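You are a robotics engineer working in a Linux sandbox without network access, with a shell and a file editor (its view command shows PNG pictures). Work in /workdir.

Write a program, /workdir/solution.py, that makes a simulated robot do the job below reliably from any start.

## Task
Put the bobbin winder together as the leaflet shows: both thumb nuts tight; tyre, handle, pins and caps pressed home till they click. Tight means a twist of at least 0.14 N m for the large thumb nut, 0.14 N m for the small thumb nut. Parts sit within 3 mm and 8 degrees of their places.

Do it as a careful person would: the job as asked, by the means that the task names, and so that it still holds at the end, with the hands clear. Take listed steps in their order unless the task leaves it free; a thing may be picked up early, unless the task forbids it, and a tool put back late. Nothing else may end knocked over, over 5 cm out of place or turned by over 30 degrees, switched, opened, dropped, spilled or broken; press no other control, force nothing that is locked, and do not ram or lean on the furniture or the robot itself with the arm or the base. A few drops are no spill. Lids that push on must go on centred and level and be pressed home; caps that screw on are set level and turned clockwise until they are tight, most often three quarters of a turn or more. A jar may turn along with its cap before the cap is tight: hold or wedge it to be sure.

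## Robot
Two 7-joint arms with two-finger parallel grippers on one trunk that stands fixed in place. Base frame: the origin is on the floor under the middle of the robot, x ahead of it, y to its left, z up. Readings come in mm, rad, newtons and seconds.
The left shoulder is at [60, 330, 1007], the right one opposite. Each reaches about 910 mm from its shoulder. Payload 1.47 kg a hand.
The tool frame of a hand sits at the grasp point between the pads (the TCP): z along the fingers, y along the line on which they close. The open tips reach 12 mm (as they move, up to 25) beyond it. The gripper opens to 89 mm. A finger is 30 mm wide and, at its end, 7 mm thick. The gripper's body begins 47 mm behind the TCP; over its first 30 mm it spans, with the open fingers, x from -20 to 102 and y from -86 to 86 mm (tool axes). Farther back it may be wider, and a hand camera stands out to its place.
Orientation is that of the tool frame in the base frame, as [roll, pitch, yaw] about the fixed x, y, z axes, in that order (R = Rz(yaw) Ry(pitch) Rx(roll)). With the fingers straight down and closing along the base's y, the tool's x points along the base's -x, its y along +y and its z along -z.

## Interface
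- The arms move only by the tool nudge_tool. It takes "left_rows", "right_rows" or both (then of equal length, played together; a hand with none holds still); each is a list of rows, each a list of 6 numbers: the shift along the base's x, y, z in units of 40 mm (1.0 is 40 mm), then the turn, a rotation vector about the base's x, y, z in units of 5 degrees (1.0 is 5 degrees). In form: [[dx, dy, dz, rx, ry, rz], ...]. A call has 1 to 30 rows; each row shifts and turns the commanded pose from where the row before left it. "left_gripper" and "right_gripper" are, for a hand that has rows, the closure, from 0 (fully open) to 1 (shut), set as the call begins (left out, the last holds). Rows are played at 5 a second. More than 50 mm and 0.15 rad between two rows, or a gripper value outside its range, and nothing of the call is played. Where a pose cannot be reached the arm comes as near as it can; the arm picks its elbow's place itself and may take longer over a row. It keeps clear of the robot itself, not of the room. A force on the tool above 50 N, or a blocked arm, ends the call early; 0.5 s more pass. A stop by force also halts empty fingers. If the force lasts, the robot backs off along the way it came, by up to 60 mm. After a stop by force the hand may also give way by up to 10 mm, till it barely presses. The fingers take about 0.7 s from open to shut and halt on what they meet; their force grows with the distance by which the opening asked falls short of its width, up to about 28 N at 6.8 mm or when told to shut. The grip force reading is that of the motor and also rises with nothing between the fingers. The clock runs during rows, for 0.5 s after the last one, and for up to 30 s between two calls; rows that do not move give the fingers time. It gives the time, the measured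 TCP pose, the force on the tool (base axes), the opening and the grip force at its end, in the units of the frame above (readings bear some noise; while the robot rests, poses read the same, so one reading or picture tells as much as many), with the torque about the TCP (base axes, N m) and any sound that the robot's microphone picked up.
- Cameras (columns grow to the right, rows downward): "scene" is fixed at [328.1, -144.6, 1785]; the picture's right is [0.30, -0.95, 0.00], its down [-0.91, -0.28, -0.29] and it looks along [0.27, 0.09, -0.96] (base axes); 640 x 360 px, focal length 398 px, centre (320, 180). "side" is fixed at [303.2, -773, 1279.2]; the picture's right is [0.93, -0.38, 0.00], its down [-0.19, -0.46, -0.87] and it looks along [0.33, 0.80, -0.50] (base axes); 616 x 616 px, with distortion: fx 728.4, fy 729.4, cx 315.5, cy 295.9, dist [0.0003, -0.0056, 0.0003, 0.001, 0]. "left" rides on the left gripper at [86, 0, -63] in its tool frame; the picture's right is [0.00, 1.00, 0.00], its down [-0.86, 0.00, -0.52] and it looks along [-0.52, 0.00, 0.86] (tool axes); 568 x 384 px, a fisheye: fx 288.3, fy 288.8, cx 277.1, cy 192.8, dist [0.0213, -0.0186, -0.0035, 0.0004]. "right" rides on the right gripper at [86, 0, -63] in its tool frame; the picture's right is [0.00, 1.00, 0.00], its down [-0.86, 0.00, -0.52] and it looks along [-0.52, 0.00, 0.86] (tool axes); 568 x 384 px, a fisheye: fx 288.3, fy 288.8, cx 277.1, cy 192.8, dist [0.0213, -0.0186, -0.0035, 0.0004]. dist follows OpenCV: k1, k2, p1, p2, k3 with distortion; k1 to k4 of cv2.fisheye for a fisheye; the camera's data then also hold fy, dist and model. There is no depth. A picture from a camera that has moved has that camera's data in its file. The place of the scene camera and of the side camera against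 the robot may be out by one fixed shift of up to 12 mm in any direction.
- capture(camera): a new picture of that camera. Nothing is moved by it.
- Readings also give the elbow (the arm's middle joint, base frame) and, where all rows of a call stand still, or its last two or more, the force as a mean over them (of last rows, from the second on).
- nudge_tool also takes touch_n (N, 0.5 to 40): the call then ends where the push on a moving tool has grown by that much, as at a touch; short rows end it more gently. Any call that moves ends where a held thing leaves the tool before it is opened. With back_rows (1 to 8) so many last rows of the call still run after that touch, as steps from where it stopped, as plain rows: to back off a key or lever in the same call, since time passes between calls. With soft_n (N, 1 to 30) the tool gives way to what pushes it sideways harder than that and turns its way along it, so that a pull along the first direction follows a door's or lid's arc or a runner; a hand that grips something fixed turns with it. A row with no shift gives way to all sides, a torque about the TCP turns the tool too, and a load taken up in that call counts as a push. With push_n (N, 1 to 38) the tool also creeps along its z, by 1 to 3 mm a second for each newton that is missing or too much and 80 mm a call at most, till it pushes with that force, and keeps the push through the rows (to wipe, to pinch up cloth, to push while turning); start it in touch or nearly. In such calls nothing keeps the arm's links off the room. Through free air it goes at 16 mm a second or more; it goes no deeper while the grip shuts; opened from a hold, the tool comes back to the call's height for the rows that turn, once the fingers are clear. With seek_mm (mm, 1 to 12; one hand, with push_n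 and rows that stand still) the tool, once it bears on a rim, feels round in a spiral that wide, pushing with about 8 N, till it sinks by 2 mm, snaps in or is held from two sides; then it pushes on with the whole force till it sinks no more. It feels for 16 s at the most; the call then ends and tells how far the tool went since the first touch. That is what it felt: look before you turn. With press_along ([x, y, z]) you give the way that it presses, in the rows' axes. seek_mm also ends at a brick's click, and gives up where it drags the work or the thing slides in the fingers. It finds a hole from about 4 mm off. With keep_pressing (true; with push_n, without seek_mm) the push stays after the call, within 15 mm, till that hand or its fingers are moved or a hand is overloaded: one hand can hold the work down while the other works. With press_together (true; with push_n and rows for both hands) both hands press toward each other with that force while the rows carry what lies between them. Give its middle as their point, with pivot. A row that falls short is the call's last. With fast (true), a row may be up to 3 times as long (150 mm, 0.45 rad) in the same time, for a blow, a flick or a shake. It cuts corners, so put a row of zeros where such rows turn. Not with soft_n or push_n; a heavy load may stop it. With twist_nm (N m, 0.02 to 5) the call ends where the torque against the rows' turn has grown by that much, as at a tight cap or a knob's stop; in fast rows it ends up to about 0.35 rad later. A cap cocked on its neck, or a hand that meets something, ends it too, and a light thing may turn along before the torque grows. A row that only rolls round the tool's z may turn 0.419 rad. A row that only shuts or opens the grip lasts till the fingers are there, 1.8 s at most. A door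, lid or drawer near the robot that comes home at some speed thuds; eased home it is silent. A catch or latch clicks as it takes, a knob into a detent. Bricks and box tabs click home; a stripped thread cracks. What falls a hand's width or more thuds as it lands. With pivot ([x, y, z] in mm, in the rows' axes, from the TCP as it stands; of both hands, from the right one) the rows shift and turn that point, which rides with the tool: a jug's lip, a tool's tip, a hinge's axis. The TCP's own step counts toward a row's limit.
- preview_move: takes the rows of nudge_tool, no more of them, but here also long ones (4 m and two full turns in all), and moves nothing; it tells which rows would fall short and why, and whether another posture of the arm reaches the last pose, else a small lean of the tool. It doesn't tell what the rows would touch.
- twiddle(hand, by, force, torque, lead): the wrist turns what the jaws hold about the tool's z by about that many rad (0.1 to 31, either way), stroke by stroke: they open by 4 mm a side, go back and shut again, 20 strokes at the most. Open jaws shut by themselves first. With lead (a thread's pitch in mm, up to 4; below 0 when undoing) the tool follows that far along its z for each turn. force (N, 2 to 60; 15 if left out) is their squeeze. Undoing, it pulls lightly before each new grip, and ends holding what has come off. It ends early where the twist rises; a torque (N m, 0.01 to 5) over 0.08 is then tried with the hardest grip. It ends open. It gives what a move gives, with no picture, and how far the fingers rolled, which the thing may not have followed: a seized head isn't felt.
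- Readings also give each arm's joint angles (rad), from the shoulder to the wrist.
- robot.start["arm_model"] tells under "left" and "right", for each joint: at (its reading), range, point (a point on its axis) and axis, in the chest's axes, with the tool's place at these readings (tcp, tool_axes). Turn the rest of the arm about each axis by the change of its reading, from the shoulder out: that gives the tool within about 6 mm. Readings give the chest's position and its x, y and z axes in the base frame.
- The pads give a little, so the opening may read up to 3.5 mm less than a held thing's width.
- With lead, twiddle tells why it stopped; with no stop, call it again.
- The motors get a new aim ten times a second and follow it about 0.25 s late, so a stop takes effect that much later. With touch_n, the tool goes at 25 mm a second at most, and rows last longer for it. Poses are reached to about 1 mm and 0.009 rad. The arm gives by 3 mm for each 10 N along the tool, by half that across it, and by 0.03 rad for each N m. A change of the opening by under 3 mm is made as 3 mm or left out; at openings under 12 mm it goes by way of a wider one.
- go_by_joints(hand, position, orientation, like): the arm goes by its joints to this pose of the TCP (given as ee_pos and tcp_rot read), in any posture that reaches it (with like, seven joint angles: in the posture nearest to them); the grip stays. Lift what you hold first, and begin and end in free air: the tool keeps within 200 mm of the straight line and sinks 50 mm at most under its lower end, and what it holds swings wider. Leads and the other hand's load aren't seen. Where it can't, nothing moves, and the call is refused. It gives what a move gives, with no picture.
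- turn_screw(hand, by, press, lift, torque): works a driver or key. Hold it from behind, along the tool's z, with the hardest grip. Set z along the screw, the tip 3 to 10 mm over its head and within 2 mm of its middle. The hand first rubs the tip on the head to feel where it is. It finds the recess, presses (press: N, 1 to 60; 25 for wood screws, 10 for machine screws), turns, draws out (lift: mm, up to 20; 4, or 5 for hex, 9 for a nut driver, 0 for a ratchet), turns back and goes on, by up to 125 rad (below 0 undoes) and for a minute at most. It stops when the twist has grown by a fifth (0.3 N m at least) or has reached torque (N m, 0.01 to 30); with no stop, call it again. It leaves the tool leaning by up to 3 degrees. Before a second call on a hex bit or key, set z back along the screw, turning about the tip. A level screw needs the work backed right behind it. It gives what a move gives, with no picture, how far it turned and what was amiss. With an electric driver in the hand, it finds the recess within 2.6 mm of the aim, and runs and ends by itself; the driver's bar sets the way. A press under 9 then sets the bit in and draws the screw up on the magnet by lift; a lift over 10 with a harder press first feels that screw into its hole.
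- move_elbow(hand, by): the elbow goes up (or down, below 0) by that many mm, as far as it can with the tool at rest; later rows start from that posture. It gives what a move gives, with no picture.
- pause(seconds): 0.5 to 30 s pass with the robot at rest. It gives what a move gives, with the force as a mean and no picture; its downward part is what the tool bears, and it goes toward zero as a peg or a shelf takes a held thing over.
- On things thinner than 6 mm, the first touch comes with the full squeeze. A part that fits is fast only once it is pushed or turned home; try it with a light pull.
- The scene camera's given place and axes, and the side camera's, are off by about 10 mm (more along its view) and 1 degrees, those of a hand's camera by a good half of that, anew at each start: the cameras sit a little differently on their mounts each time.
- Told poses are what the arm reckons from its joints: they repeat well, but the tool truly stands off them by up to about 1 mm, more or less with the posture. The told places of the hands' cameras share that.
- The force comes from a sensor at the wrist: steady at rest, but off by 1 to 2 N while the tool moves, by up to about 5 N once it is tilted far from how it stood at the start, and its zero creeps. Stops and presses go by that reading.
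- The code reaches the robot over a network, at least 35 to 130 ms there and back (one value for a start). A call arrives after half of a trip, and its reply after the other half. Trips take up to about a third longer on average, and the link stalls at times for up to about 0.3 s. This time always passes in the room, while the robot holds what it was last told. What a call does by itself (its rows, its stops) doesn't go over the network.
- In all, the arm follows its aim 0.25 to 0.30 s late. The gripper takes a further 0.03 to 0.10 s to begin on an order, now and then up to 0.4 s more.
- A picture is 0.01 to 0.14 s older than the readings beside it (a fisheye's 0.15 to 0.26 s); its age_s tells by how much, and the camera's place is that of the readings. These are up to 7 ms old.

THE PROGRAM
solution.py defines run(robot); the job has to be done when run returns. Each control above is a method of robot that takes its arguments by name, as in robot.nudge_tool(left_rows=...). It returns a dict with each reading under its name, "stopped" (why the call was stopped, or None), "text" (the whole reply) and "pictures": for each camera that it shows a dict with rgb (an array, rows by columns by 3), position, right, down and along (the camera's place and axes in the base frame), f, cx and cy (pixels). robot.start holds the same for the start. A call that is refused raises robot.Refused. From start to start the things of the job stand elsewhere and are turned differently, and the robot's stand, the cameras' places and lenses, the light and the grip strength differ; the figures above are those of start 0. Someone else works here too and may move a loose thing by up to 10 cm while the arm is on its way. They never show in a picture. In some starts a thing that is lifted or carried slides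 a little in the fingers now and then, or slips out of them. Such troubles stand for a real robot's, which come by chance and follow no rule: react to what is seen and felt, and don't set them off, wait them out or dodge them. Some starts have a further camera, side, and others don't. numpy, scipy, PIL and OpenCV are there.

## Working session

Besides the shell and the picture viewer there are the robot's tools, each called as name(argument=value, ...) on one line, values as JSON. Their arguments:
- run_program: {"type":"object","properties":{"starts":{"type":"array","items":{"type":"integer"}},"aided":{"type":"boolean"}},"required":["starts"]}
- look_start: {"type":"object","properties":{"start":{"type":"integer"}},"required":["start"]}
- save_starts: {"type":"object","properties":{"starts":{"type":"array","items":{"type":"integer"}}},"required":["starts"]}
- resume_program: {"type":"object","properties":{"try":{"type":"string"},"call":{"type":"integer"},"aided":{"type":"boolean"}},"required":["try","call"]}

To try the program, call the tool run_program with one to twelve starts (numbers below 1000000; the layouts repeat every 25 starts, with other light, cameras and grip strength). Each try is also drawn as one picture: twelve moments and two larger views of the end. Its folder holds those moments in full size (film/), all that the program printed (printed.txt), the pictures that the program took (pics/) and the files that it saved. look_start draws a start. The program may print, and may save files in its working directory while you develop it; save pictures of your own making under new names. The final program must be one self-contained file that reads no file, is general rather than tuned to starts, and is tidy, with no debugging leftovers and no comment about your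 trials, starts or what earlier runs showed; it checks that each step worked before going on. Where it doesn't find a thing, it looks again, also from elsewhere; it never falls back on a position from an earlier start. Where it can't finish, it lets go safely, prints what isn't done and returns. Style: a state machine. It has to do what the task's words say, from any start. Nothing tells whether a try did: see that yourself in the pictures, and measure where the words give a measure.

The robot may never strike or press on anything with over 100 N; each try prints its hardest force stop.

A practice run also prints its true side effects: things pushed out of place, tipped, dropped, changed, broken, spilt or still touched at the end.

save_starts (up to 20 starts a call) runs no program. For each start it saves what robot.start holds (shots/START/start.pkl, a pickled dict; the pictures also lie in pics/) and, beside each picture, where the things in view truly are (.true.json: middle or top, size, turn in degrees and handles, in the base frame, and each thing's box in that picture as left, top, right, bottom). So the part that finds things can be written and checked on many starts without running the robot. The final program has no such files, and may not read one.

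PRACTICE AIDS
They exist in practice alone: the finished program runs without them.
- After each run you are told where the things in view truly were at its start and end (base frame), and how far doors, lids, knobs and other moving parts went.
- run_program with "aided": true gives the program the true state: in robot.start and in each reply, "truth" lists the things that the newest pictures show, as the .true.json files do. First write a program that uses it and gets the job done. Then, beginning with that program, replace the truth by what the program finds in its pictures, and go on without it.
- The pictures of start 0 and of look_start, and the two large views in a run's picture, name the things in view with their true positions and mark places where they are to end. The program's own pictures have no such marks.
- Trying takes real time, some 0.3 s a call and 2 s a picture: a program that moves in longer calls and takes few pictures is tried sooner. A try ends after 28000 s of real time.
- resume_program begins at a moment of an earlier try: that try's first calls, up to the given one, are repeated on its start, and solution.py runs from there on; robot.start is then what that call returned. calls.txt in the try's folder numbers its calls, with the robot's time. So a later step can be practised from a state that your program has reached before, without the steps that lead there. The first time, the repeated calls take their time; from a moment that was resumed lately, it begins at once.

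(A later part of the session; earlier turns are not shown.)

```bash
cd /workdir && cat src/s45_room.py src/s60_arm.py src/s70_plan.py
```

```text
from s35_base import *
from s40_kin import *
# ----------------------------------------------------------------------------
# The room as a map of heights, and the hand as a cloud of points
# ----------------------------------------------------------------------------

BOARD_HALF = np.array([130.0, 120.0])
BOARD_THICK = 8.0
PEG, SOCKET = rod(3.5, 7, 0.8), tube(3, 8, 12)
BOSS = Shape([(0, 0), (6, 0), (6, 8), (2.5, 8), (2.5, 14), (0, 14)])
BOARD_PEGS = (
    {(-95, -85): BOSS, (-95, -25): BOSS, (-95, 30): PEG, (-20, -70): BOSS, (-20, 0): PEG,
     (75, -70): SOCKET, (75, 0): PEG, (75, 70): SOCKET},
    {(-95, 87): PEG, (-95, 25): PEG, (-95, -89): PEG, (-25, 87): PEG, (-25, 25): PEG, (65, -48): PEG},
)


@dataclass(eq=False)
class Body:
    """A turned thing in the room; a part of the kit has a kind, and a wheel also the direction of its crank."""

    shape: Shape
    centre: np.ndarray
    axis: np.ndarray
    kind: Kind = None
    crank: np.ndarray = None

    @property
    def foot(self):
        return self.centre - self.axis * self.shape.height / 2

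    def moved(self, pose):
        crank = None if self.crank is None else pose.rot @ self.crank
        return Body(self.shape, pose.out(self.centre), pose.rot @ self.axis, self.kind, crank)

    def crank_pin(self):
        centre = self.foot + CRANK_RADIUS * self.crank + (WHEEL_FACE + CRANK_PIN.height / 2) * self.axis
        return Body(CRANK_PIN, centre, self.axis)

    def points(self):
        points = place(self.shape.skin, self.centre, self.axis)
        return points if self.crank is None else np.r_[points, self.crank_pin().points()]


def standing(shape, pose, spot, lift=0.0, kind=None):
    """A body that stands at this spot of a level frame."""
    return Body(shape, pose.out([*spot, lift + shape.height / 2]), UP, kind)


class Relief:
    """Heights on a millimetre grid round a place."""

    def __init__(self, middle, half, floor):
        self.corner = np.round(np.asarray(middle[:2]) - half)
        self.heights = np.full((2 * np.broadcast_to(half, 2)).astype(int), floor, np.float32)
        self.grown = {}

    def cells(self, points):
        index = (points[..., :2] - self.corner + 0.5).astype(np.int32)
        return (np.clip(index[..., 0], 0, self.heights.shape[0] - 1),
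                np.clip(index[..., 1], 0, self.heights.shape[1] - 1))

    def add_points(self, points):
        np.maximum.at(self.heights, self.cells(points), points[:, 2].astype(np.float32))
        return self

    def add_plate(self, top, half):
        corners = top.out(np.c_[np.array([[1, 1], [1, -1], [-1, -1], [-1, 1]]) * half, np.zeros(4)])
        mask = np.zeros(self.heights.shape, np.uint8)
        cv2.fillConvexPoly(mask, np.round((corners[:, :2] - self.corner)[:, ::-1] * 16).astype(np.int32), 1, shift=4)
        self.heights[mask > 0] = np.maximum(self.heights[mask > 0], top.p[2])

    def under(self, points, margin=0):
        """The greatest height within this margin of each point."""
        if margin not in self.grown:
            kernel = cv2.getStructuringElement(cv2.MORPH_ELLIPSE, (2 * margin + 1,) * 2)
            self.grown[margin] = cv2.dilate(self.heights, kernel)
        return self.grown[margin][self.cells(points)]

    def gap(self, points, margin):
        """How far the lowest of these points (along the last axis but one) stays above the heights."""
        return (points[..., 2] - self.under(points, margin)).min(-1)


class Room:
    """All that is known of the work place."""

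    def __init__(self, base):
        self.base = base
        self.table = base.p[2] - BASE_THICK
        self.boards = []        # (pose of the top, pegs)
        self.bulky = np.zeros((0, 3))
        self.front = -np.inf    # where the table ends toward the robot
        self.loose = []
        self.fixtures = [standing(shape, base, spot) for spot, shape in FIXTURES.items()]
        self.fitted = {}        # step: body

    def mounted(self):
        return self.fixtures + list(self.fitted.values())

    def move_base(self, base):
        for body in self.mounted():
            vars(body).update(vars(body.moved(base @ self.base.inverse())))
        self.base = base

    def pegs(self):
        return [standing(shape, top, spot) for top, pegs in self.boards for spot, shape in pegs.items()]

    def ground(self, middle, half):
        """The table with the boards and the base's plate."""
        relief = Relief(middle, half, self.table)
        for top, _ in self.boards:
            relief.add_plate(top, BOARD_HALF)
        relief.add_plate(self.base, BASE_HALF)
        return relief

    def relief(self, middle, half=280, without=()):
        relief = self.ground(middle, half)
        inside = (np.abs(self.bulky[:, :2] - middle[:2]) < half).all(1)
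        relief.add_points(self.bulky[inside])
        for body in self.mounted() + self.pegs() + self.loose:
            if body not in without and (np.abs(body.centre[:2] - middle[:2]) < half).all():
                relief.add_points(body.points())
        return relief

    def overview(self):
        return self.relief(self.base.p, np.array([450, 850]))


def prism(outline, half, spacing):
    """Points on a prism: its outline (n x 2) gives the last two coordinates, and it spans +-half in the first."""
    outline = np.array(outline, float)
    rim = np.concatenate([np.linspace(a, b, int(np.ceil(norm(b - a) / spacing)), endpoint=False)
                          for a, b in zip(outline, np.roll(outline, -1, 0))])
    grid = np.stack(np.meshgrid(*(np.arange(lo, hi, spacing) for lo, hi in zip(rim.min(0), rim.max(0)))), -1)
    face = np.array([p for p in grid.reshape(-1, 2)
                     if cv2.pointPolygonTest(outline.astype(np.float32), tuple(p), True) > spacing / 2]).reshape(-1, 2)
    layers = np.linspace(-half, half, int(np.ceil(2 * half / spacing)) + 1)
    return np.concatenate([np.c_[np.full(len(rim), x), rim] for x in layers]
                          + [np.c_[np.full(len(face), x), face] for x in (-half, half)])


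PAD_HALF, PAD_LENGTH = 16.0, 38.0
FINGER = np.r_[prism([(0, 0), (7, 0), (7, -PAD_LENGTH), (0, -PAD_LENGTH)], PAD_HALF, 3.6),
               prism([(8, -8), (12, -8), (12, -PAD_LENGTH), (8, -PAD_LENGTH)], 11, 4.5)]
KNUCKLE = prism([(7, -38), (18, -38), (32, -60), (53, -72), (12, -72)], 17, 10)
HOUSING = np.concatenate([
    prism([(-26, -47), (26, -47), (38, -85), (38, -155), (-38, -155), (-38, -85)], 52, 14),
    prism([(-36, -84), (-59, -84), (-59, -122), (-36, -122)], 17, 12),
    prism([(78, -84), (101, -71), (111, -92), (89, -105), (38, -135), (38, -110)], 20, 10),
    prism([(-45, -155), (45, -155), (45, -290), (-45, -290)], 45, 30)])[:, [1, 0, 2]]


def hand_points(width):
    """Points of the fingers, and of the rest of the hand, in the tool's frame."""
    shift = np.array([0, width / 2, tip_reach(width)])
    fingers, knuckles = (np.r_[part + shift, (part + shift) * [1, -1, 1]] for part in (FINGER, KNUCKLE))
    return fingers, np.r_[knuckles, HOUSING]
from s45_room import *
# ----------------------------------------------------------------------------
# One arm
# ----------------------------------------------------------------------------

CAMERA = np.array([86.0, 0.0, -63.0])
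SIGHT = np.array([-0.517, 0.0, 0.856])
LINK_FLOOR = 85.0
STILL = np.zeros(6)


class Setback(Exception):
    """A move did not work out as planned."""


class Arm:
    """An arm with its latest readings, its camera, and the part that it holds (in the tool's frame)."""

    def __init__(self, robot, side):
        self.robot, self.side = robot, side
        self.sign = 1 if side == 'left' else -1
        self.joints = Kinematics(robot.start['arm_model'][side], np.array(robot.start['chest position']))
        self.home = Pose(self.joints.shoulder + [340, self.sign * 150, 15], hand_frame(self.sign * 20, 0))
        self.mount = np.zeros(6)
        self.offset = np.zeros(3)   # from this arm's own reckoning to the room's
        self.held = None
        self.read(robot.start)

    def read(self, reply):
        def value(name):
            return np.array(reply[f'{self.side}_{name}'], float)

        self.pose = Pose(value('ee_pos') + self.offset, Rotation.from_euler('xyz', value('tcp_rot')).as_matrix())
        self.angles, self.force, self.torque = value('joint angles'), value('wrist_force'), value('torque')
        self.width, self.squeeze = float(value('gripper_width')), float(value('grip_force'))
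        self.stopped, self.text = reply.get('stopped'), reply.get('text', '')

    def call(self, control, **arguments):
        try:
            self.read(getattr(self.robot, control)(**arguments))
        except self.robot.Refused as refusal:
            raise Setback(f'the {self.side} arm refused a move: {refusal}') from refusal

    def play(self, rows, width=None, **options):
        """Plays rows of shifts (mm) and turns (degrees)."""
        options[f'{self.side}_rows'] = (np.array(rows) / [40, 40, 40, 5, 5, 5]).tolist()
        if width is not None:
            options[f'{self.side}_gripper'] = float(np.clip(1 - width / OPEN, 0, 1))
        self.call('nudge_tool', **options)

    def shift(self, by, rotvec=(0, 0, 0), pace=25.0, turn_pace=7.0, **options):
        count = int(np.clip(np.ceil(max(norm(by) / pace, norm(rotvec) / turn_pace)), 1, 30))
        self.play([np.r_[by, rotvec] / count] * count, **options)

    def glide(self, pose, **options):
        """Goes to the pose in a straight line."""
        self.shift(pose.p - self.pose.p, rotvec_of(pose.rot @ self.pose.rot.T), **options)

    def swing(self, pose, angles):
        self.call('go_by_joints', hand=self.side, position=(pose.p - self.offset).tolist(), like=angles.tolist(),
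                  orientation=Rotation.from_matrix(pose.rot).as_euler('xyz').tolist())

    def open_to(self, width):
        if abs(self.width - width) > 1.5:
            self.play([STILL], width)

    def shut(self):
        self.play([STILL], 0)

    def rest(self):
        self.call('pause', seconds=0.5)

    def look(self):
        self.rest()
        picture = self.robot.capture(camera=self.side)['pictures'][self.side]
        picture = {**picture, 'position': picture['position'] + self.offset}
        return View(picture, self.pose, self.width).correct(self.mount)

    def is_at(self, pose, within=3.0):
        return norm(pose.p - self.pose.p) < within and norm(rotvec_of(pose.rot @ self.pose.rot.T)) < within

    def cloud(self):
        """Points of the hand and of what it holds, in the tool's frame."""
        carried = [] if self.held is None else [self.held.points()[::15]]
        return np.concatenate([*hand_points(self.width), *carried])

    def posture(self, pose, room):
        return self.joints.posture(pose, room.table + LINK_FLOOR)

    def travel(self, pose, room):
        """Goes to a pose in free air: straight up if need be, across by the joints, and straight down."""
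        relief, cloud = room.overview(), self.cloud()
        for lift in (0, 25, 50, 80, 120):
            ends = [end.shifted(UP * (lift + max(30 - relief.gap(end.out(cloud), 12), 0))) for end in (self.pose, pose)]
            legs = self._legs(ends[0], self.angles, ends[1], room, lambda p: relief.gap(p.out(cloud), 12) > 20)
            if legs:
                break
        else:
            raise Setback(f'the {self.side} arm finds no free way')
        if not self.is_at(ends[0]):
            self.glide(ends[0])
        for stop, angles in legs:
            self.swing(stop, angles)
            if self.stopped:
                raise Setback(f'the {self.side} arm was stopped on its way: {self.stopped}')
        if not self.is_at(pose, 1.5):
            self.glide(pose)

    def _legs(self, start, angles, end, room, is_free, splits=2):
        """Stops on a way by the joints that sags little and stays free, or None."""
        goal = self.posture(end, room)[0]
        if goal is None:
            return None
        shares = np.linspace(0, 1, 25)
        path = [self.joints.forward(angles + share * (goal - angles))[0] for share in shares]
        path = [p.shifted((1 - share) * (start.p - path[0].p)) for p, share in zip(path, shares)]
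        sag = min(start.p[2], end.p[2]) - min(p.p[2] for p in path)
        stray = max(norm(p.p - start.p - share * (end.p - start.p)) for p, share in zip(path, shares))
        if sag < 35 and stray < 150 and all(map(is_free, path)):
            return [(end, goal)]
        if not splits:
            return None
        middle = Pose(np.r_[(start.p[:2] + end.p[:2] + 2 * path[12].p[:2]) / 4, max(start.p[2], end.p[2]) + 10],
                      path[12].rot)
        first = self._legs(start, angles, middle, room, is_free, splits - 1)
        second = first and self._legs(middle, first[-1][1], end, room, is_free, splits - 1)
        return second and first + second


def aimed(point, rot, distance):
    """The tool's pose that has this point in the middle of its camera's picture."""
    return Pose(point - rot @ (CAMERA + distance * SIGHT), rot)
from s60_arm import *
# ----------------------------------------------------------------------------
# Choosing a grip
# ----------------------------------------------------------------------------

LEANS = np.r_[0:61:5, 70:121:10, 135]
SPINS = np.arange(0, 360, 7.5)
SPIN_ROTS = spin(np.radians(SPINS), 2)
HOVER = 45.0
PRESS_START = 4.0


@dataclass(eq=False)
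class Grip:
    """The tool's pose in a part's own frame, with the jaws closing across the part's axis."""

    tool: Pose
    width: float
    cost: float
    gaps: tuple = ((4.0, 0.0), (2.5, 1.0))  # room beside each open jaw, and what it costs to have so little


def covered(ends, half, depth):
    """The length of a stretch (two points, across the pad and back from its tip) that lies on the pad."""
    low, high = 0.0, 1.0
    for a, b, least, most in zip(ends[0], ends[1], (-half, depth), (half, PAD_LENGTH - 8)):
        first, second = sorted((bound - a) / (b - a + 1e-9) for bound in (least, most))
        low, high = max(low, first), min(high, second)
    return max(high - low, 0) * norm(ends[1] - ends[0])


@cache
def grips_of(kind):
    """The ways in which the pads can lie on this kind of part."""
    shape, grips = kind.shape, []
    band = np.array(kind.band) - shape.height / 2
    radius = np.hypot(*shape.skin[:, :2].T)
    width = 2 * radius[(shape.skin[:, 2] > band[0] + 0.05) & (shape.skin[:, 2] < band[1] - 0.05)].max()
    proud = shape.skin[np.abs(shape.skin[:, 1]) > width / 2 + 0.4][::3]
    tip = tip_reach(width)
    for lean, aside, depth in itertools.product(np.unique(np.r_[LEANS, -LEANS]), range(-12, 13, 4),
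                                                (0, 1.5, 3, 4.5, 6, 8, 11)):
        rot = hand_frame(0, lean)
        tool = Pose(UP * band.mean() - rot @ [aside, 0, tip - depth], rot)
        ends = tool.into(band[:, None] * UP)
        hold = covered(np.c_[ends[:, 0], tip - ends[:, 2]], PAD_HALF - 2, 1.5)
        others = tool.into(proud)
        if hold < min(2.0, 0.5 * np.ptp(band)) or np.any((np.abs(others[:, 0]) < PAD_HALF + 1.5)
                                                         & (others[:, 2] < tip + 1.5)):
            continue
        share = hold / min(np.ptp(band), 12)
        grips.append(Grip(tool, width, 4 * max(1 - share, 0) ** 2 + (aside / 16) ** 2 + 0.5 * np.exp(-depth / 2.5)))
    return grips


@cache
def presses_of(kind):
    """Poses with the lower edge of the finger tips a little above the middle of the face that takes the push."""
    height, width = kind.push_face
    point = UP * (height - kind.shape.height / 2 + PRESS_START)
    frames = [(lean, hand_frame(0, lean)) for lean in range(-40, 41, 5)]
    return [Grip(Pose(point - rot @ [-PAD_HALF * np.sign(lean), 0, tip_reach(width)], rot), width, 0.0, ((0.0, 0.0),))
            for lean, rot in frames]


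@dataclass(eq=False)
class Stance:
    """A pose of the tool at a part, and how wide the jaws may open there."""

    pose: Pose
    opening: float
    cost: float


class Stances:
    """All ways to set an arm's hand round a body, by grip and by spin about the body's axis.

    `costs` begins as an estimate that is never too high; `settle` puts the true cost in its place.
    """

    KEYS = np.array([[x, y, 0] for x in (-PAD_HALF, 0, PAD_HALF) for y in (2.5, 9.5)])

    def __init__(self, arm, room, body, relief, grips=None, hover=HOVER):
        self.arm, self.room, self.relief, self.hover = arm, room, relief, hover
        self.grips = grips or grips_of(body.kind)
        self.own = Relief(body.centre, 150, 0).add_points(body.points())
        frames = np.array([*across(body.axis), body.axis]).T @ SPIN_ROTS
        self.rots = np.einsum('sij,gjk->gsik', frames, np.array([grip.tool.rot for grip in self.grips]))
        self.places = body.centre + np.einsum('sij,gj->gsi', frames, np.array([grip.tool.p for grip in self.grips]))
        lean = np.degrees(np.arccos(np.clip(-self.rots[..., 2, 2], -1, 1)))
        stretch = np.maximum(*(arm.joints.stretch(self.places + UP * up, self.rots) for up in (0, hover)))
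        self.costs = (lean / 35) ** 2 + (self.rots[..., 2, 1] / 0.25) ** 2 * (abs(body.axis[2]) < 0.99)
        self.costs += (np.maximum(stretch - arm.joints.SPAN + 25, 0) / 18) ** 2
        self.costs[(lean > 62) | (stretch > arm.joints.SPAN)] = np.inf
        width = self.grips[0].width
        keys = self.KEYS + [0, width / 2, tip_reach(width)]
        keys = np.r_[keys, keys * [1, -1, 1], [[101, 20, -71], [101, -20, -71], [111, 0, -92]]]
        live = np.isfinite(self.costs)
        points = self.places[live][:, None] + keys @ self.rots[live].transpose(0, 2, 1)
        self.costs[live] += np.where(relief.gap(points, 1) > 0.8, 0, np.inf)
        self.settled = {}

    def settle(self, index):
        if index not in self.settled:
            pose = Pose(self.places[index], self.rots[index])
            opening, cost = self._fit_hand(pose, self.grips[index[0]])
            if np.isfinite(cost):
                cost += 0.4 * max(self.arm.posture(pose.shifted(UP * up), self.room)[1] for up in (0, self.hover))
            self.costs[index] += cost
            self.settled[index] = Stance(pose, opening, self.costs[index])
        return self.settled[index]

    def best(self):
        """The cheapest stance, or None."""
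        while np.isfinite(self.costs.min()):
            index = np.unravel_index(self.costs.argmin(), self.costs.shape)
            if index in self.settled:
                return self.settled[index]
            self.settle(index)
        return None

    def _fit_hand(self, pose, grip):
        """The best opening for coming straight down round the body, and a cost for how tight that is."""
        width = grip.width
        shut = pose.out(hand_points(width)[0])
        for gap, cost in grip.gaps:
            fingers, rest = (pose.out(points) for points in hand_points(width + 2 * gap))
            swept = np.r_[fingers, shut]
            if (self.relief.gap(swept, 1) > 0.8 and self.relief.gap(rest, 6) > 4
                    and self.own.gap(fingers, 1) > 0.5 and self.own.gap(rest, 3) > 2):
                cost += 1.5 * (self.relief.gap(swept, 2) < 0.8) + 0.8 * (self.relief.gap(swept, 4) < 0.8)
                cost += 0.5 * (self.relief.gap(swept, 1) < 1.6) + 1.0 * (self.relief.gap(rest, 12) < 9)
                return width + 2 * gap, cost
        return width, np.inf


@dataclass(eq=False)
class Carry:
    """A plan to take a body and set it down, with the same grip."""

    arm: Arm
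    grip: Grip
    take: Stance
    put: Stance
    cost: float


def best_carry(takes, puts, limit=np.inf):
    """The cheapest grip that serves at both ends, or None."""
    own = np.array([grip.cost for grip in takes.grips])
    totals = own + takes.costs.min(1) + puts.costs.min(1)
    while totals.min() < limit:
        row = int(totals.argmin())
        indices = [(row, int(end.costs[row].argmin())) for end in (takes, puts)]
        known = all(index in end.settled for end, index in zip((takes, puts), indices))
        take, put = (end.settle(index) for end, index in zip((takes, puts), indices))
        if known:
            return Carry(takes.arm, takes.grips[row], take, put, totals[row])
        totals[row] = own[row] + takes.costs[row].min() + puts.costs[row].min()
    return None
```

```bash
cd /workdir && cat dev/lab.py dev/aid.py dev/collect.py dev/data.py dev/draw.py dev/sum.sh solution.py; cat runs/012_start4/calls.txt | tail -20
```

```text
import sys; sys.path.insert(0,'/workdir/dev')
from aid import *
class Lab:
    def __init__(s,robot,k):
        s.robot=robot; s.room=true_room(k); L=survey(k); s.arms=[Arm(robot,h) for h in ('left','right')]; s.ims=[]
        for a in s.arms: a.mount=L[a.side]['mount']
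        for a in s.arms: a.swing(a.home,a.posture(a.home,s.room)[0])
        s.cur=None
        if 'arm_model' not in robot.start: return
        bases=[]
        for a in s.arms:
            s.use(a); b=L[a.side]['base']; T=b.out([-38,a.sign*15-10,0]); R=hand_frame(a.joints.azimuth(T),15); a.open_to(0); pts=hand_points(0)[0]@R.T; low=pts[pts[:,2].argmin()]*[1,1,1]
            P=Pose(T-low+UP*6,R); a.travel(P.shifted(UP*30),s.room); a.glide(P); a.shift(-UP*10,pace=.5,touch_n=3); a.rest(); z=a.pose.out(hand_points(a.width)[0])[:,2].min()-a.force[2]*0.0
            for v in L[a.side]['calib']: v.mask=None
            m,b2,ok=calibrate(L[a.side]['calib'],b,z); print(a.side,'felt',round(z,2),a.force,'seen',b.p,'->',b2.p,a.mount[:3],m[:3],ok); a.mount=m; bases.append(b2); a.shift(UP*50)
        mean=bases[0].toward(bases[1],.5); dz=mean.p[2]-s.room.base.p[2]; s.room.move_base(mean); s.room.table+=dz
        for b in s.room.loose: b.centre=b.centre+UP*dz
        s.room.boards=[(t.shifted(UP*dz),p) for t,p in s.room.boards]
        for a,b in zip(s.arms,bases): a.offset=mean.p-b.p; a.rest()
        s.save()
    def save(s):
        pickle.dump(dict(base=s.room.base,table=s.room.table,arms=[(a.mount,a.offset) for a in s.arms]),open('cal.pkl','wb'))
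    def rep(s,tag,a,extra=''):
        ex=[l for l in a.text.split('\n') if l and not l.startswith(('left_','right_','clock','chest','left joints','right joints'))]
        foot=s.room.base.into(a.held.moved(a.pose).foot) if a.held else a.pose.p
        print(tag,foot,'F',a.force,'T',a.torque,'w',a.width,'g',a.squeeze,extra,'|',' '.join(ex).replace('the force on the tool changed by as much as was asked','TOUCH').split('; the commanded')[0][:250])
    def use(s,a):
        if s.cur not in (None,a): s.cur.travel(s.cur.home,s.room)
        s.cur=a
    def show(s,p,items,text=''):
        s.ims.append(overlay(p,items,260,text)); mont(s.ims[-36:],6,'fits.png')
    def inspect(s,b):
        a=min(s.arms,key=lambda a:norm(a.joints.shoulder-b.centre)); s.use(a); ps=[]
        for lean,roll in ((31,0),(30,80),(50,0)):
            P=aimed(b.centre,hand_frame(a.joints.azimuth(b.centre),lean,roll),150+b.shape.size)
            if a.posture(P,s.room)[0] is None or len(ps)==2: continue
            a.travel(P,s.room); a.open_to(0); ps.append(Patch(a.look(),b.centre,b.shape.size+10))
        up=b.axis[2]>0.998
        f=refine(b.shape,ps,Fit(b.centre,b.axis),spread=(4,4,0.7 if up else 2),lean=.5 if up else 8); print('inspect',b.kind.name,f.centre,f.axis,round(f.match,2)); b.centre,b.axis=f.centre,f.axis
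        s.show(ps[-1],[(b.shape,f)],b.kind.name); return ps
    def goal(s,step):
        post=step.post
        if post is None:
            w=[b for b in s.room.fitted.values() if b.kind is WHEEL][0]; post=tuple(s.room.base.into(w.crank_pin().centre)[:2])
        return standing(step.kind.shape,s.room.base,post,step.seat,step.kind)
    def pick(s,step,b=None,arms=None):
        room=s.room; b=b or [b for b in room.loose if b.kind is step.kind][0]; ps=s.inspect(b); g=s.goal(step)
        R1=room.relief(b.centre,without=[b]); R2=room.relief(g.centre,without=[b])
        c=min((c for c in (best_carry(Stances(a,room,b,R1),Stances(a,room,g,R2)) for a in arms or s.arms) if c),key=lambda c:c.cost); a=c.arm; s.use(a)
        print(a.side,describe(a,c.take),'|',describe(a,c.put))
        a.open_to(c.take.opening); a.travel(c.take.pose.shifted(UP*HOVER),room)
        p=Patch(a.look(),b.centre,b.shape.size+10); f=refine(b.shape,[p],Fit(b.centre,b.axis),spread=(1.5,1.5,.4),lean=1); d=f.centre-b.centre; s.show(p,[(b.shape,f)],'hover %.2f'%f.match); b.centre=f.centre
        P=c.take.pose.shifted(d); a.glide(P.shifted(UP*5)); a.glide(P,pace=1.5,touch_n=6); s.rep('down',a,'d %s err %s'%(d,a.pose.p-P.p))
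        a.shut(); a.held=b.moved(a.pose.inverse()); a.held.centre[1]=0; room.loose.remove(b); s.rep('shut',a)
        a.shift(UP*HOVER,pace=10); s.rep('lifted',a); s.c=c; s.rel=c.put.pose.shifted(-g.centre)
        return a
    def present(s,step,above=10):
        a=s.cur; room=s.room; g=s.goal(step); top=max(step.entry,53 if step.kind is TYRE else 0)
        a.travel(s.rel.shifted(g.centre+UP*(top-step.seat+above)),room); return s.align(step)
    def align(s,step):
        a=s.cur; room=s.room
        v=a.look(); b,n=base_in_view(v,room.base); room.move_base(b); h=a.held.moved(a.pose); p=Patch(v,h.centre,h.shape.size+8)
        f=refine(h.shape,[p],Fit(h.centre,h.axis),spread=(2,.7,.5),lean=1,frame=np.array([cross(a.pose.rot[:,1],h.axis),a.pose.rot[:,1],h.axis]).T); s.show(p,[(h.shape,f)],'held %.2f'%f.match)
        print('held fit',a.pose.rot.T@(f.centre-h.centre),'tilt',round(angle(f.axis,h.axis),1),round(f.match,2),'base',room.base.p,n)
        h.centre,h.axis=f.centre,f.axis; a.held=h.moved(a.pose.inverse()); s.v=v
    def over(s,step,z,off=(0,0)):
        a=s.cur; h=a.held.moved(a.pose); g=s.goal(step)
        return a.pose.turned(turn_between(h.axis,UP),h.foot).shifted(g.foot+[*off,z-step.seat]-h.foot)
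    def release(s,step,w=None):
        a=s.cur; a.open_to(w or s.c.put.opening); s.rep('open',a); h=a.held.moved(a.pose); a.held=None
        g=s.goal(step); g.crank=h.crank; s.room.fitted[step]=g; a.shift(UP*max(HOVER,step.entry-step.seat+10),pace=12)
        return s.check(step)
    def check(s,step):
        a=s.cur; v=a.look(); b,n=base_in_view(v,s.room.base); s.room.move_base(b); g=s.room.fitted[step]; p=Patch(v,g.centre,g.shape.size+10)
        f=refine(g.shape,[p],Fit(g.centre,UP),spread=(.3,.3,3),lean=2); s.show(p,[(g.shape,f)],'seated %.2f'%f.match); print('seated',s.room.base.into(f.centre-f.axis*g.shape.height/2),round(f.match,2))
    def lower(s,step,push=8):
        a=s.cur
        a.glide(s.over(step,step.entry+2.5),pace=6); s.rep('over',a)
        a.shift(-UP*(step.entry+2.5-step.seat+2),pace=1 if step.entry-step.seat<22 else 2,touch_n=4); s.rep('touch',a)
        if s.z()>step.seat+1.2 and (step.finish is Finish.REST or s.z()>step.entry-1.2):
            a.play([STILL]*3,push_n=push,seek_mm=4,press_along=[0,0,-1]); s.rep('seek',a)
    def z(s): return s.room.base.into(s.cur.held.moved(s.cur.pose).foot)[2]
    def press(s,step):
        room=s.room; b=room.fitted[step]; R=room.relief(b.centre,without=[m for m in room.mounted() if norm((m.centre-b.centre)[:2])<2])
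        st,a=min(((st,a) for a in s.arms for st in [Stances(a,room,b,R,presses_of(b.kind)).best()] if st),key=lambda x:x[0].cost+(x[1] is not s.cur)); s.use(a); print('press',a.side,describe(a,st))
        a.travel(st.pose.shifted(UP*HOVER),room); a.open_to(st.opening); c=b.centre.copy(); s.check(step); P=st.pose.shifted(b.centre-c)
        a.glide(P.shifted(UP*3),pace=10,touch_n=8); a.shift(-UP*10,pace=.7,touch_n=4); z0=a.pose.p[2]; s.rep('contact',a,a.pose.p-P.p); tot=np.zeros(3)
        for i in range(14):
            d=np.r_[0.12*a.force[:2],-min(2.5,(44-a.force[2])/2.5)]; tot+=d; a.shift(d,pace=1.3); s.rep(' p',a,'%s dz %.1f'%(tot,a.pose.p[2]-z0))
            if 'heard' in a.text or a.stopped or a.force[2]>41: break
        a.shift(-tot+UP*2,pace=5); a.shift(UP*HOVER); s.check(step)
    def simple(s,step):
        s.pick(step); s.present(step); s.lower(step); s.release(step)
        if step.finish is Finish.CLICK: s.press(step)
from draw import *; from data import *; from s70_plan import *
NAME={'brass spacer':SPACER,'bobbin spindle':SPINDLE,'brass bobbin':BOBBIN,'drive wheel':WHEEL,'tension disc':DISC,'tension spring':SPRING,'felt pad':FELT,'cotton spool':SPOOL,'rubber tyre':TYRE,'bobbin cap':BOBBIN_CAP,'large thumb nut':LARGE_NUT,'crank handle':HANDLE,'small thumb nut':SMALL_NUT,'spool pin':SPOOL_PIN}
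def true_room(k):
    """room from truth + survey views (axis of tilted things by search)"""
    f='/workdir/dev/room%d.pkl'%k
    L=survey(k); T=truth(k); room=Room(L['left']['base']); vs=[v for h in ('left','right') for v in L[h]['survey']]
    try: rows=pickle.load(open(f,'rb'))
    except FileNotFoundError:
        rows=[]
        for t in T:
            if t['name'] not in NAME: print('?',t['name']); continue
            kind=NAME[t['name']]; c=np.array(t['centre'])+[0,0,1.]; ax=UP
            if kind is WHEEL: c[2]-=1.5
            ps=[Patch(v,c,kind.shape.size+8) for v in sorted([v for v in vs if v.shows(c[None])[0]],key=lambda v:norm(v.eye.p-c))[:4]]
            ft=max((refine(kind.shape,ps,Fit(c,level(a)*sind(t['tilt'])+UP*cosd(t['tilt'])),(3,2,1.5,1),spread=(1,1,1),lean=10 if t['tilt']>2 else .3) for a in range(0,360,15 if t['tilt']>2 else 360)),key=lambda f:f.match)
            rows.append((t['name'],ft.centre,ft.axis,t['yaw'],ft.match))
        pickle.dump(rows,open(f,'wb'))
    for n,c,a,yaw,m in rows: room.loose.append(Body(NAME[n].shape,c,a,NAME[n],level(yaw) if NAME[n] is WHEEL else None))
    felt=[t for t in T if t['name']=='felt pad'][0]; cap=[t for t in T if t['name']=='bobbin cap'][0]
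    for t,spot,pegs in ((felt,(-20,-70),BOARD_PEGS[0]),(cap,(-25,25),BOARD_PEGS[1])):
        R=turn([0,0,t['yaw']+90]); room.boards.append((Pose(np.r_[t['centre'][:2],room.table+8]-R@[*spot,0],R),pegs))
    room.loose.append(standing(SPOOL_CAP.shape,room.boards[0][0],(-20,0),0,SPOOL_CAP))
    return room
class FakeRobot:
    def __init__(s,k): s.start=pickle.load(open('/workdir/shots/%d/start.pkl'%k,'rb'))
def describe(arm,st):
    z=st.pose.rot[:,2]; return 'lean %2.0f to %4.0f ytilt %3.0f cam %s open %.0f c %.1f'%(angle(z,-UP),wrap(heading(z)-arm.joints.azimuth(st.pose.p)),np.degrees(np.arcsin(st.pose.rot[2,1])),'top' if st.pose.rot[2,0]>=0 else 'low',st.opening,st.cost)
if __name__=='__main__':
    for k in map(int,sys.argv[1:]):
        room=true_room(k); r=FakeRobot(k); arms=[Arm(r,s) for s in ('left','right')]; print('start',k)
        for step in LEAFLET:
            bs=[b for b in room.loose if b.kind is step.kind]; post=step.post or (0,-93)
            goal=standing(step.kind.shape,room.base,post,step.seat,step.kind)
            if step.kind is WHEEL: goal.crank=level(-90)
            if bs:
                b=bs[0]; t=time.time(); R1=room.relief(b.centre,without=[b]); R2=room.relief(goal.centre,without=[b])
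                if step.kind is WHEEL: goal.crank=None
                cs=[c for c in (best_carry(Stances(a,room,b,R1),Stances(a,room,goal,R2)) for a in arms) if c]
                if step.kind is WHEEL: goal.crank=level(-90)
                if cs:
                    c=min(cs,key=lambda c:c.cost); print('  %-16s %-5s g %.1f | %s | %s | %.1fs'%(step.kind.name,c.arm.side,c.grip.cost,describe(c.arm,c.take),describe(c.arm,c.put),time.time()-t))
                else: print('  %-16s NONE'%step.kind.name,b.centre,b.axis,'%.1fs'%(time.time()-t))
                room.loose.remove(b)
            room.fitted[step]=goal
import sys; sys.path.insert(0,'/workdir/dev')
from ex import *
from s35_base import *
def run(robot):
    arms={h:A(robot,h) for h in ('left','right')}; sg={'left':1,'right':-1}
    park=lambda h:Pose(np.array([400,sg[h]*480,1020.]),hand_frame(sg[h]*20,0))
    for h in arms: arms[h].joint(park(h),tag=None); arms[h].grip(0,tag=None)
    log={'truth':{}}
    def view(a):
        a.pause(tag=None); o=robot.capture(camera=a.h)
        for t in o.get('truth',[]): log['truth'][t['name'],tuple(t['centre'])]=t
        return View(o['pictures'][a.h],a.P,a.w)
    def aim(P,R,d): return Pose(P-R@np.array([-.517,0,.856])*d-R@np.array([86,0,-63.]),R)
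    first=[]
    for h,a in arms.items():
        T=np.array([680,sg[h]*130,756.]); a.joint(aim(T,hand_frame(0,31),380),tag=None); first.append(view(a)); a.joint(park(h),tag=None)
    base,sc=search_base(first,756); print('base',base.p,heading(base.rot[:,0]),sc); log['first']=first
    for h,a in arms.items():
        vs=[]
        for dy,lean,roll,d in ((0,31,0,230),(40,20,70,200),(40,15,130,190),(0,48,0,200),(40,20,-70,200),(40,15,-130,190),(50,15,0,190)):
            T=base.p+[0,sg[h]*dy,0]
            for extra in range(0,30,5):
                P=aim(T,hand_frame(a.k.azimuth(T),lean+extra,roll),d); P.p[2]=max(P.p[2],856)
                if a.k.posture(P,820)[0] is not None: break
            else: print('skip',h,lean,roll); continue
            a.joint(P,tag=None); vs.append(view(a))
        t=time.time(); m,b,ok=calibrate(vs,base); print(h,m,b.p,heading(b.rot[:,0]),ok,time.time()-t)
        sv=[]
        for i,dy in enumerate((60,200,340,480)):
            for dx in (-170,-50,70)[::1 if i%2==0 else -1]:
                T=np.array([base.p[0]+dx,base.p[1]+sg[h]*dy,740]); P=aim(T,hand_frame(a.k.azimuth(T)*0.5,31),220)
                if a.k.posture(P,820)[0] is None: print('skip survey',h,T); continue
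                a.joint(P,tag=None); sv.append(view(a).correct(m))
        log[h]=dict(calib=vs,survey=sv,mount=m,base=b)
        a.joint(park(h),tag=None)
    for h in arms:
        for v in log[h]['calib']+log[h]['survey']: v.mask=None
    pickle.dump(log,open('log.pkl','wb'))
import sys,pickle,glob,json; sys.path[:0]=['/workdir/src','/workdir/dev']
def survey(k):
    return pickle.load(open('/workdir/runs/%s_start%d/log.pkl'%('006' if k<3 else '007',k),'rb'))
def truth(k):
    T={}
    for f in glob.glob('/workdir/shots/%d/pics/*.true.json'%k):
        for t in json.load(open(f))['things']: T[t['name'],tuple(t['centre'])]=t
    for key,t in survey(k)['truth'].items(): T[t['name'],tuple(t['centre'])]=t
    return list(T.values())
import sys,pickle,time; sys.path[:0]=['/workdir/src','/workdir/dev']
from s30_view import *
from mont import mont
np.set_printoptions(precision=2,suppress=True,linewidth=200)
def overlay(patch,items,px=300,text=None):
    k=px/patch.rgb.shape[0]; im=cv2.resize(patch.rgb[...,::-1],(px,px),interpolation=cv2.INTER_CUBIC)
    g=np.percentile(im,97)
    if g<150: im=np.clip(im*(150/max(g,1)),0,255).astype(np.uint8)
    cs,_=cv2.findContours(cv2.resize(patch.valid,(px,px),interpolation=cv2.INTER_NEAREST),cv2.RETR_LIST,cv2.CHAIN_APPROX_NONE); cv2.drawContours(im,cs,-1,(255,0,255),1)
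    for shape,fit in items:
        P,T,w=shape.edges(fit.centre,fit.axis,patch.eye)
        for u in (patch.project(P)+0.5)*k-0.5: cv2.circle(im,tuple(np.round(u*16).astype(int)),14,(255,255,0),-1,cv2.LINE_AA,4)
    if text:
        for i,t in enumerate(text.split('\n')): cv2.putText(im,t,(3,13+13*i),0,0.42,(0,255,255),1,cv2.LINE_AA)
    return im
def profile(view,foot,axis,r,z0,z1,s=7,gain=1.0):
    foot=np.array(foot,float); e=unit(cross(axis,view.eye.p-foot))
    rs=np.arange(-r,r,1/s); zs=np.arange(z1,z0,-1/s)
    uv=view.project(foot+rs[None,:,None]*e+zs[:,None,None]*axis).astype(np.float32)
    im=cv2.remap(view.rgb,uv[...,0],uv[...,1],cv2.INTER_CUBIC)[...,::-1].astype(float); im=np.clip(255*(im/255*gain)**0.7,0,255).astype(np.uint8); g=im.copy()
    for v in range(-100,101,5):
        if -r<v<r: x=int((v+r)*s); cv2.line(g,(x,0),(x,9999),(255,255,0),1)
        if z0<v<z1: y=int((z1-v)*s); cv2.line(g,(0,y),(9999,y),(255,255,0),1); cv2.putText(im,str(v),(1,y-1),0,0.38,(0,0,255),1)
    im=cv2.addWeighted(im,0.8,g,0.2,0); cv2.putText(im,'%.0f'%angle(view.eye.p-foot,axis),(im.shape[1]-26,12),0,0.4,(0,255,255),1)
    return im
#!/bin/bash
cut -c1-${2:-210} /workdir/runs/$1*/printed.txt
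import sys; sys.path.insert(0,'/workdir/dev')
from lab import *
def run(robot):
    s=Lab(robot,4)
    for step in LEAFLET[:5]: s.simple(step)
    step=LEAFLET[5]; a=s.pick(step); s.present(step); s.lower(step)
    for i in range(4):
        piv=a.held.moved(a.pose).centre-a.pose.p
        a.shift([0,0,0],[0,0,-12],pivot=piv.tolist(),push_n=4,press_along=[0,0,-1],twist_nm=0.15); s.rep('turn',a)
    pickle.dump(dict(room=s.room,held=a.held,side=a.side),open('state.pkl','wb'))
188 263.1 s pause
189 263.2 s capture
190 265.1 s nudge_tool
191 267.4 s go_by_joints
192 268.5 s pause
193 268.5 s capture
194 269.6 s nudge_tool
195 271.0 s nudge_tool
196 272.1 s nudge_tool
197 273.7 s nudge_tool
198 276.4 s go_by_joints
199 277.2 s nudge_tool
200 278.3 s pause
201 278.4 s capture
202 279.4 s nudge_tool
203 281.9 s nudge_tool
204 282.9 s nudge_tool
205 283.9 s nudge_tool
206 284.9 s nudge_tool
207 285.9 s nudge_tool
```

View /workdir/start0/pics/000_scene.png

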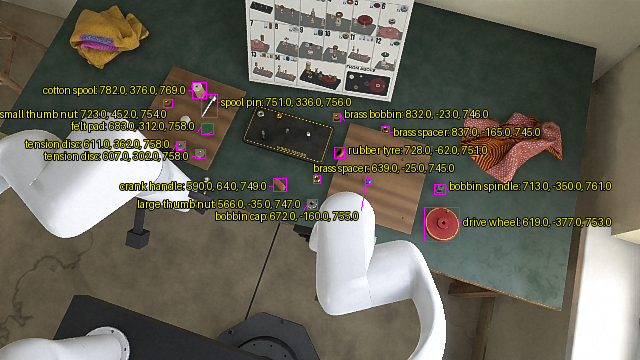

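```bash
cd /workdir && ls runs/00[2345]*/ runs/003*/pics | head -80; ls /tmp/*.png; cut -c1-220 runs/012*/printed.txt | tail -22
```

```text
runs/002_start0/:
calls.txt
film
film.png
pics
printed.txt
solution.py

runs/003_start0/:
calls.txt
film
film.png
pics
printed.txt
solution.py

runs/003_start0/pics:
000_left.json
000_left.png
000_right.json
000_right.png
000_scene.json
000_scene.png
000_side.json
000_side.png
006_side.json
006_side.png
007_scene.json
007_scene.png
012_left.json
012_left.png
014_left.json
014_left.png
017_left.json
017_left.png
019_left.json
019_left.png
021_left.json
021_left.png
023_left.json
023_left.png
026_left.json
026_left.png
028_left.json
028_left.png
034_right.json
034_right.png
037_right.json
037_right.png
039_right.json
039_right.png
043_side.json
043_side.png
045_side.json
045_side.png
048_side.json
048_side.png
051_side.json
051_side.png
052_right.json
052_right.png
055_side.json
055_side.png

runs/004_start0/:
calls.txt
film
film.png
log.pkl
pics
printed.txt
solution.py

runs/005_start0/:
calls.txt
film
film.png
pics
printed.txt
solution.py
/tmp/a.png
/tmp/b.png
/tmp/c.png
/tmp/leaf.png
/tmp/o0.png
/tmp/o1.png
/tmp/o2.png
/tmp/scenes0.png
/tmp/scenes1.png
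right lean 15 to  -24 ytilt  -0 cam top open 38 c 0.2 | lean 15 to    1 ytilt   0 cam top open 38 c 0.2
down [ 805.5  -391.28  790.02] F [-0.2  0.7  0.1] T [-0.13 -0.03  0.  ] w 38.0 g 0.1 d [ 0.64 -0.52  0.35] err [-0.11  0.05 -0.36] | 
shut [  67.88 -380.57   -7.43] F [0.6 0.7 0.3] T [-0.13 -0.08 -0.01] w 30.0 g 27.3  | 
lifted [  67.45 -380.43   37.37] F [ 0.1  0.6 -2. ] T [-0.11  0.01 -0.01] w 30.0 g 28.0  | 
held fit [-0.12  0.24  0.08] tilt 0.8 0.48 base [737.26  -9.53 755.99] 92
over [ -0.01 -60.63  49.11] F [-0.5  1.1 -1.6] T [-0.18 -0.05 -0.05] w 30.0 g 28.0  | 
touch [  0.84 -60.32  11.21] F [ 0.   0.5 -1.2] T [-0.1   0.01 -0.02] w 30.0 g 27.8  | stopped in row 21 (right hand): TOUCH
seek [  0.86 -59.95  11.07] F [ 0.2  1.4 -0.8] T [-0.16 -0.02 -0.04] w 30.0 g 27.9  | the right tool went since the first touch: [-1.1, -0.3, 0.0] stopped in row 3 (right hand): it sank and bears again, or is held from t
open [  0.96 -59.95  11.27] F [0.  1.  0.4] T [-0.18  0.02 -0.04] w 37.6 g 0.0  | 
seated [  0.18 -59.89  11.25] 0.47
inspect large thumb nut [ 619.   -260.89  754.34] [-0.  0.  1.] 0.47
right lean 10 to    0 ytilt   0 cam top open 34 c 0.1 | lean 10 to    1 ytilt   0 cam top open 34 c 0.1
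down [ 619.4  -260.28  776.72] F [-0.3  0.9  0.2] T [-0.15 -0.03 -0.02] w 34.0 g 0.0 d [ 0.54 -0.01  0.02] err [-0.46  0.55 -0.38] | 
shut [-116.8  -250.7    -9.13] F [-0.3  0.6  0.4] T [-0.16 -0.05 -0.02] w 25.6 g 27.8  | 
lifted [-116.72 -250.49   35.97] F [-0.4  0.5 -0.4] T [-0.1  -0.06 -0.01] w 25.6 g 28.2  | 
held fit [-0.72  0.03 -0.04] tilt 0.0 0.45 base [737.09  -9.81 755.88] 97
over [  0.06 -60.18  50.16] F [-0.1  0.6 -0.1] T [-0.12 -0.01 -0.01] w 25.6 g 27.4  | 
touch [  0.07 -59.94  41.76] F [-0.5  0.7  0.2] T [-0.04 -0.01 -0.01] w 25.6 g 28.4  | stopped in row 9 (right hand): TOUCH
turn [  0.01 -59.94  41.66] F [-2.3 -1.1  4.7] T [-0.09  0.1   0.03] w 25.6 g 28.3  | 
turn [  0.04 -60.03  41.66] F [-1.8  0.1  3.1] T [-0.15  0.05  0.01] w 25.6 g 27.2  | 
turn [  0.03 -60.02  41.56] F [-2.5 -0.4  4.7] T [-0.14  0.08  0.02] w 25.6 g 27.7  | 
turn [ -0.14 -60.19  41.46] F [-1.9 -0.2  2.9] T [-0.16  0.02  0.03] w 25.6 g 28.1  | 
```

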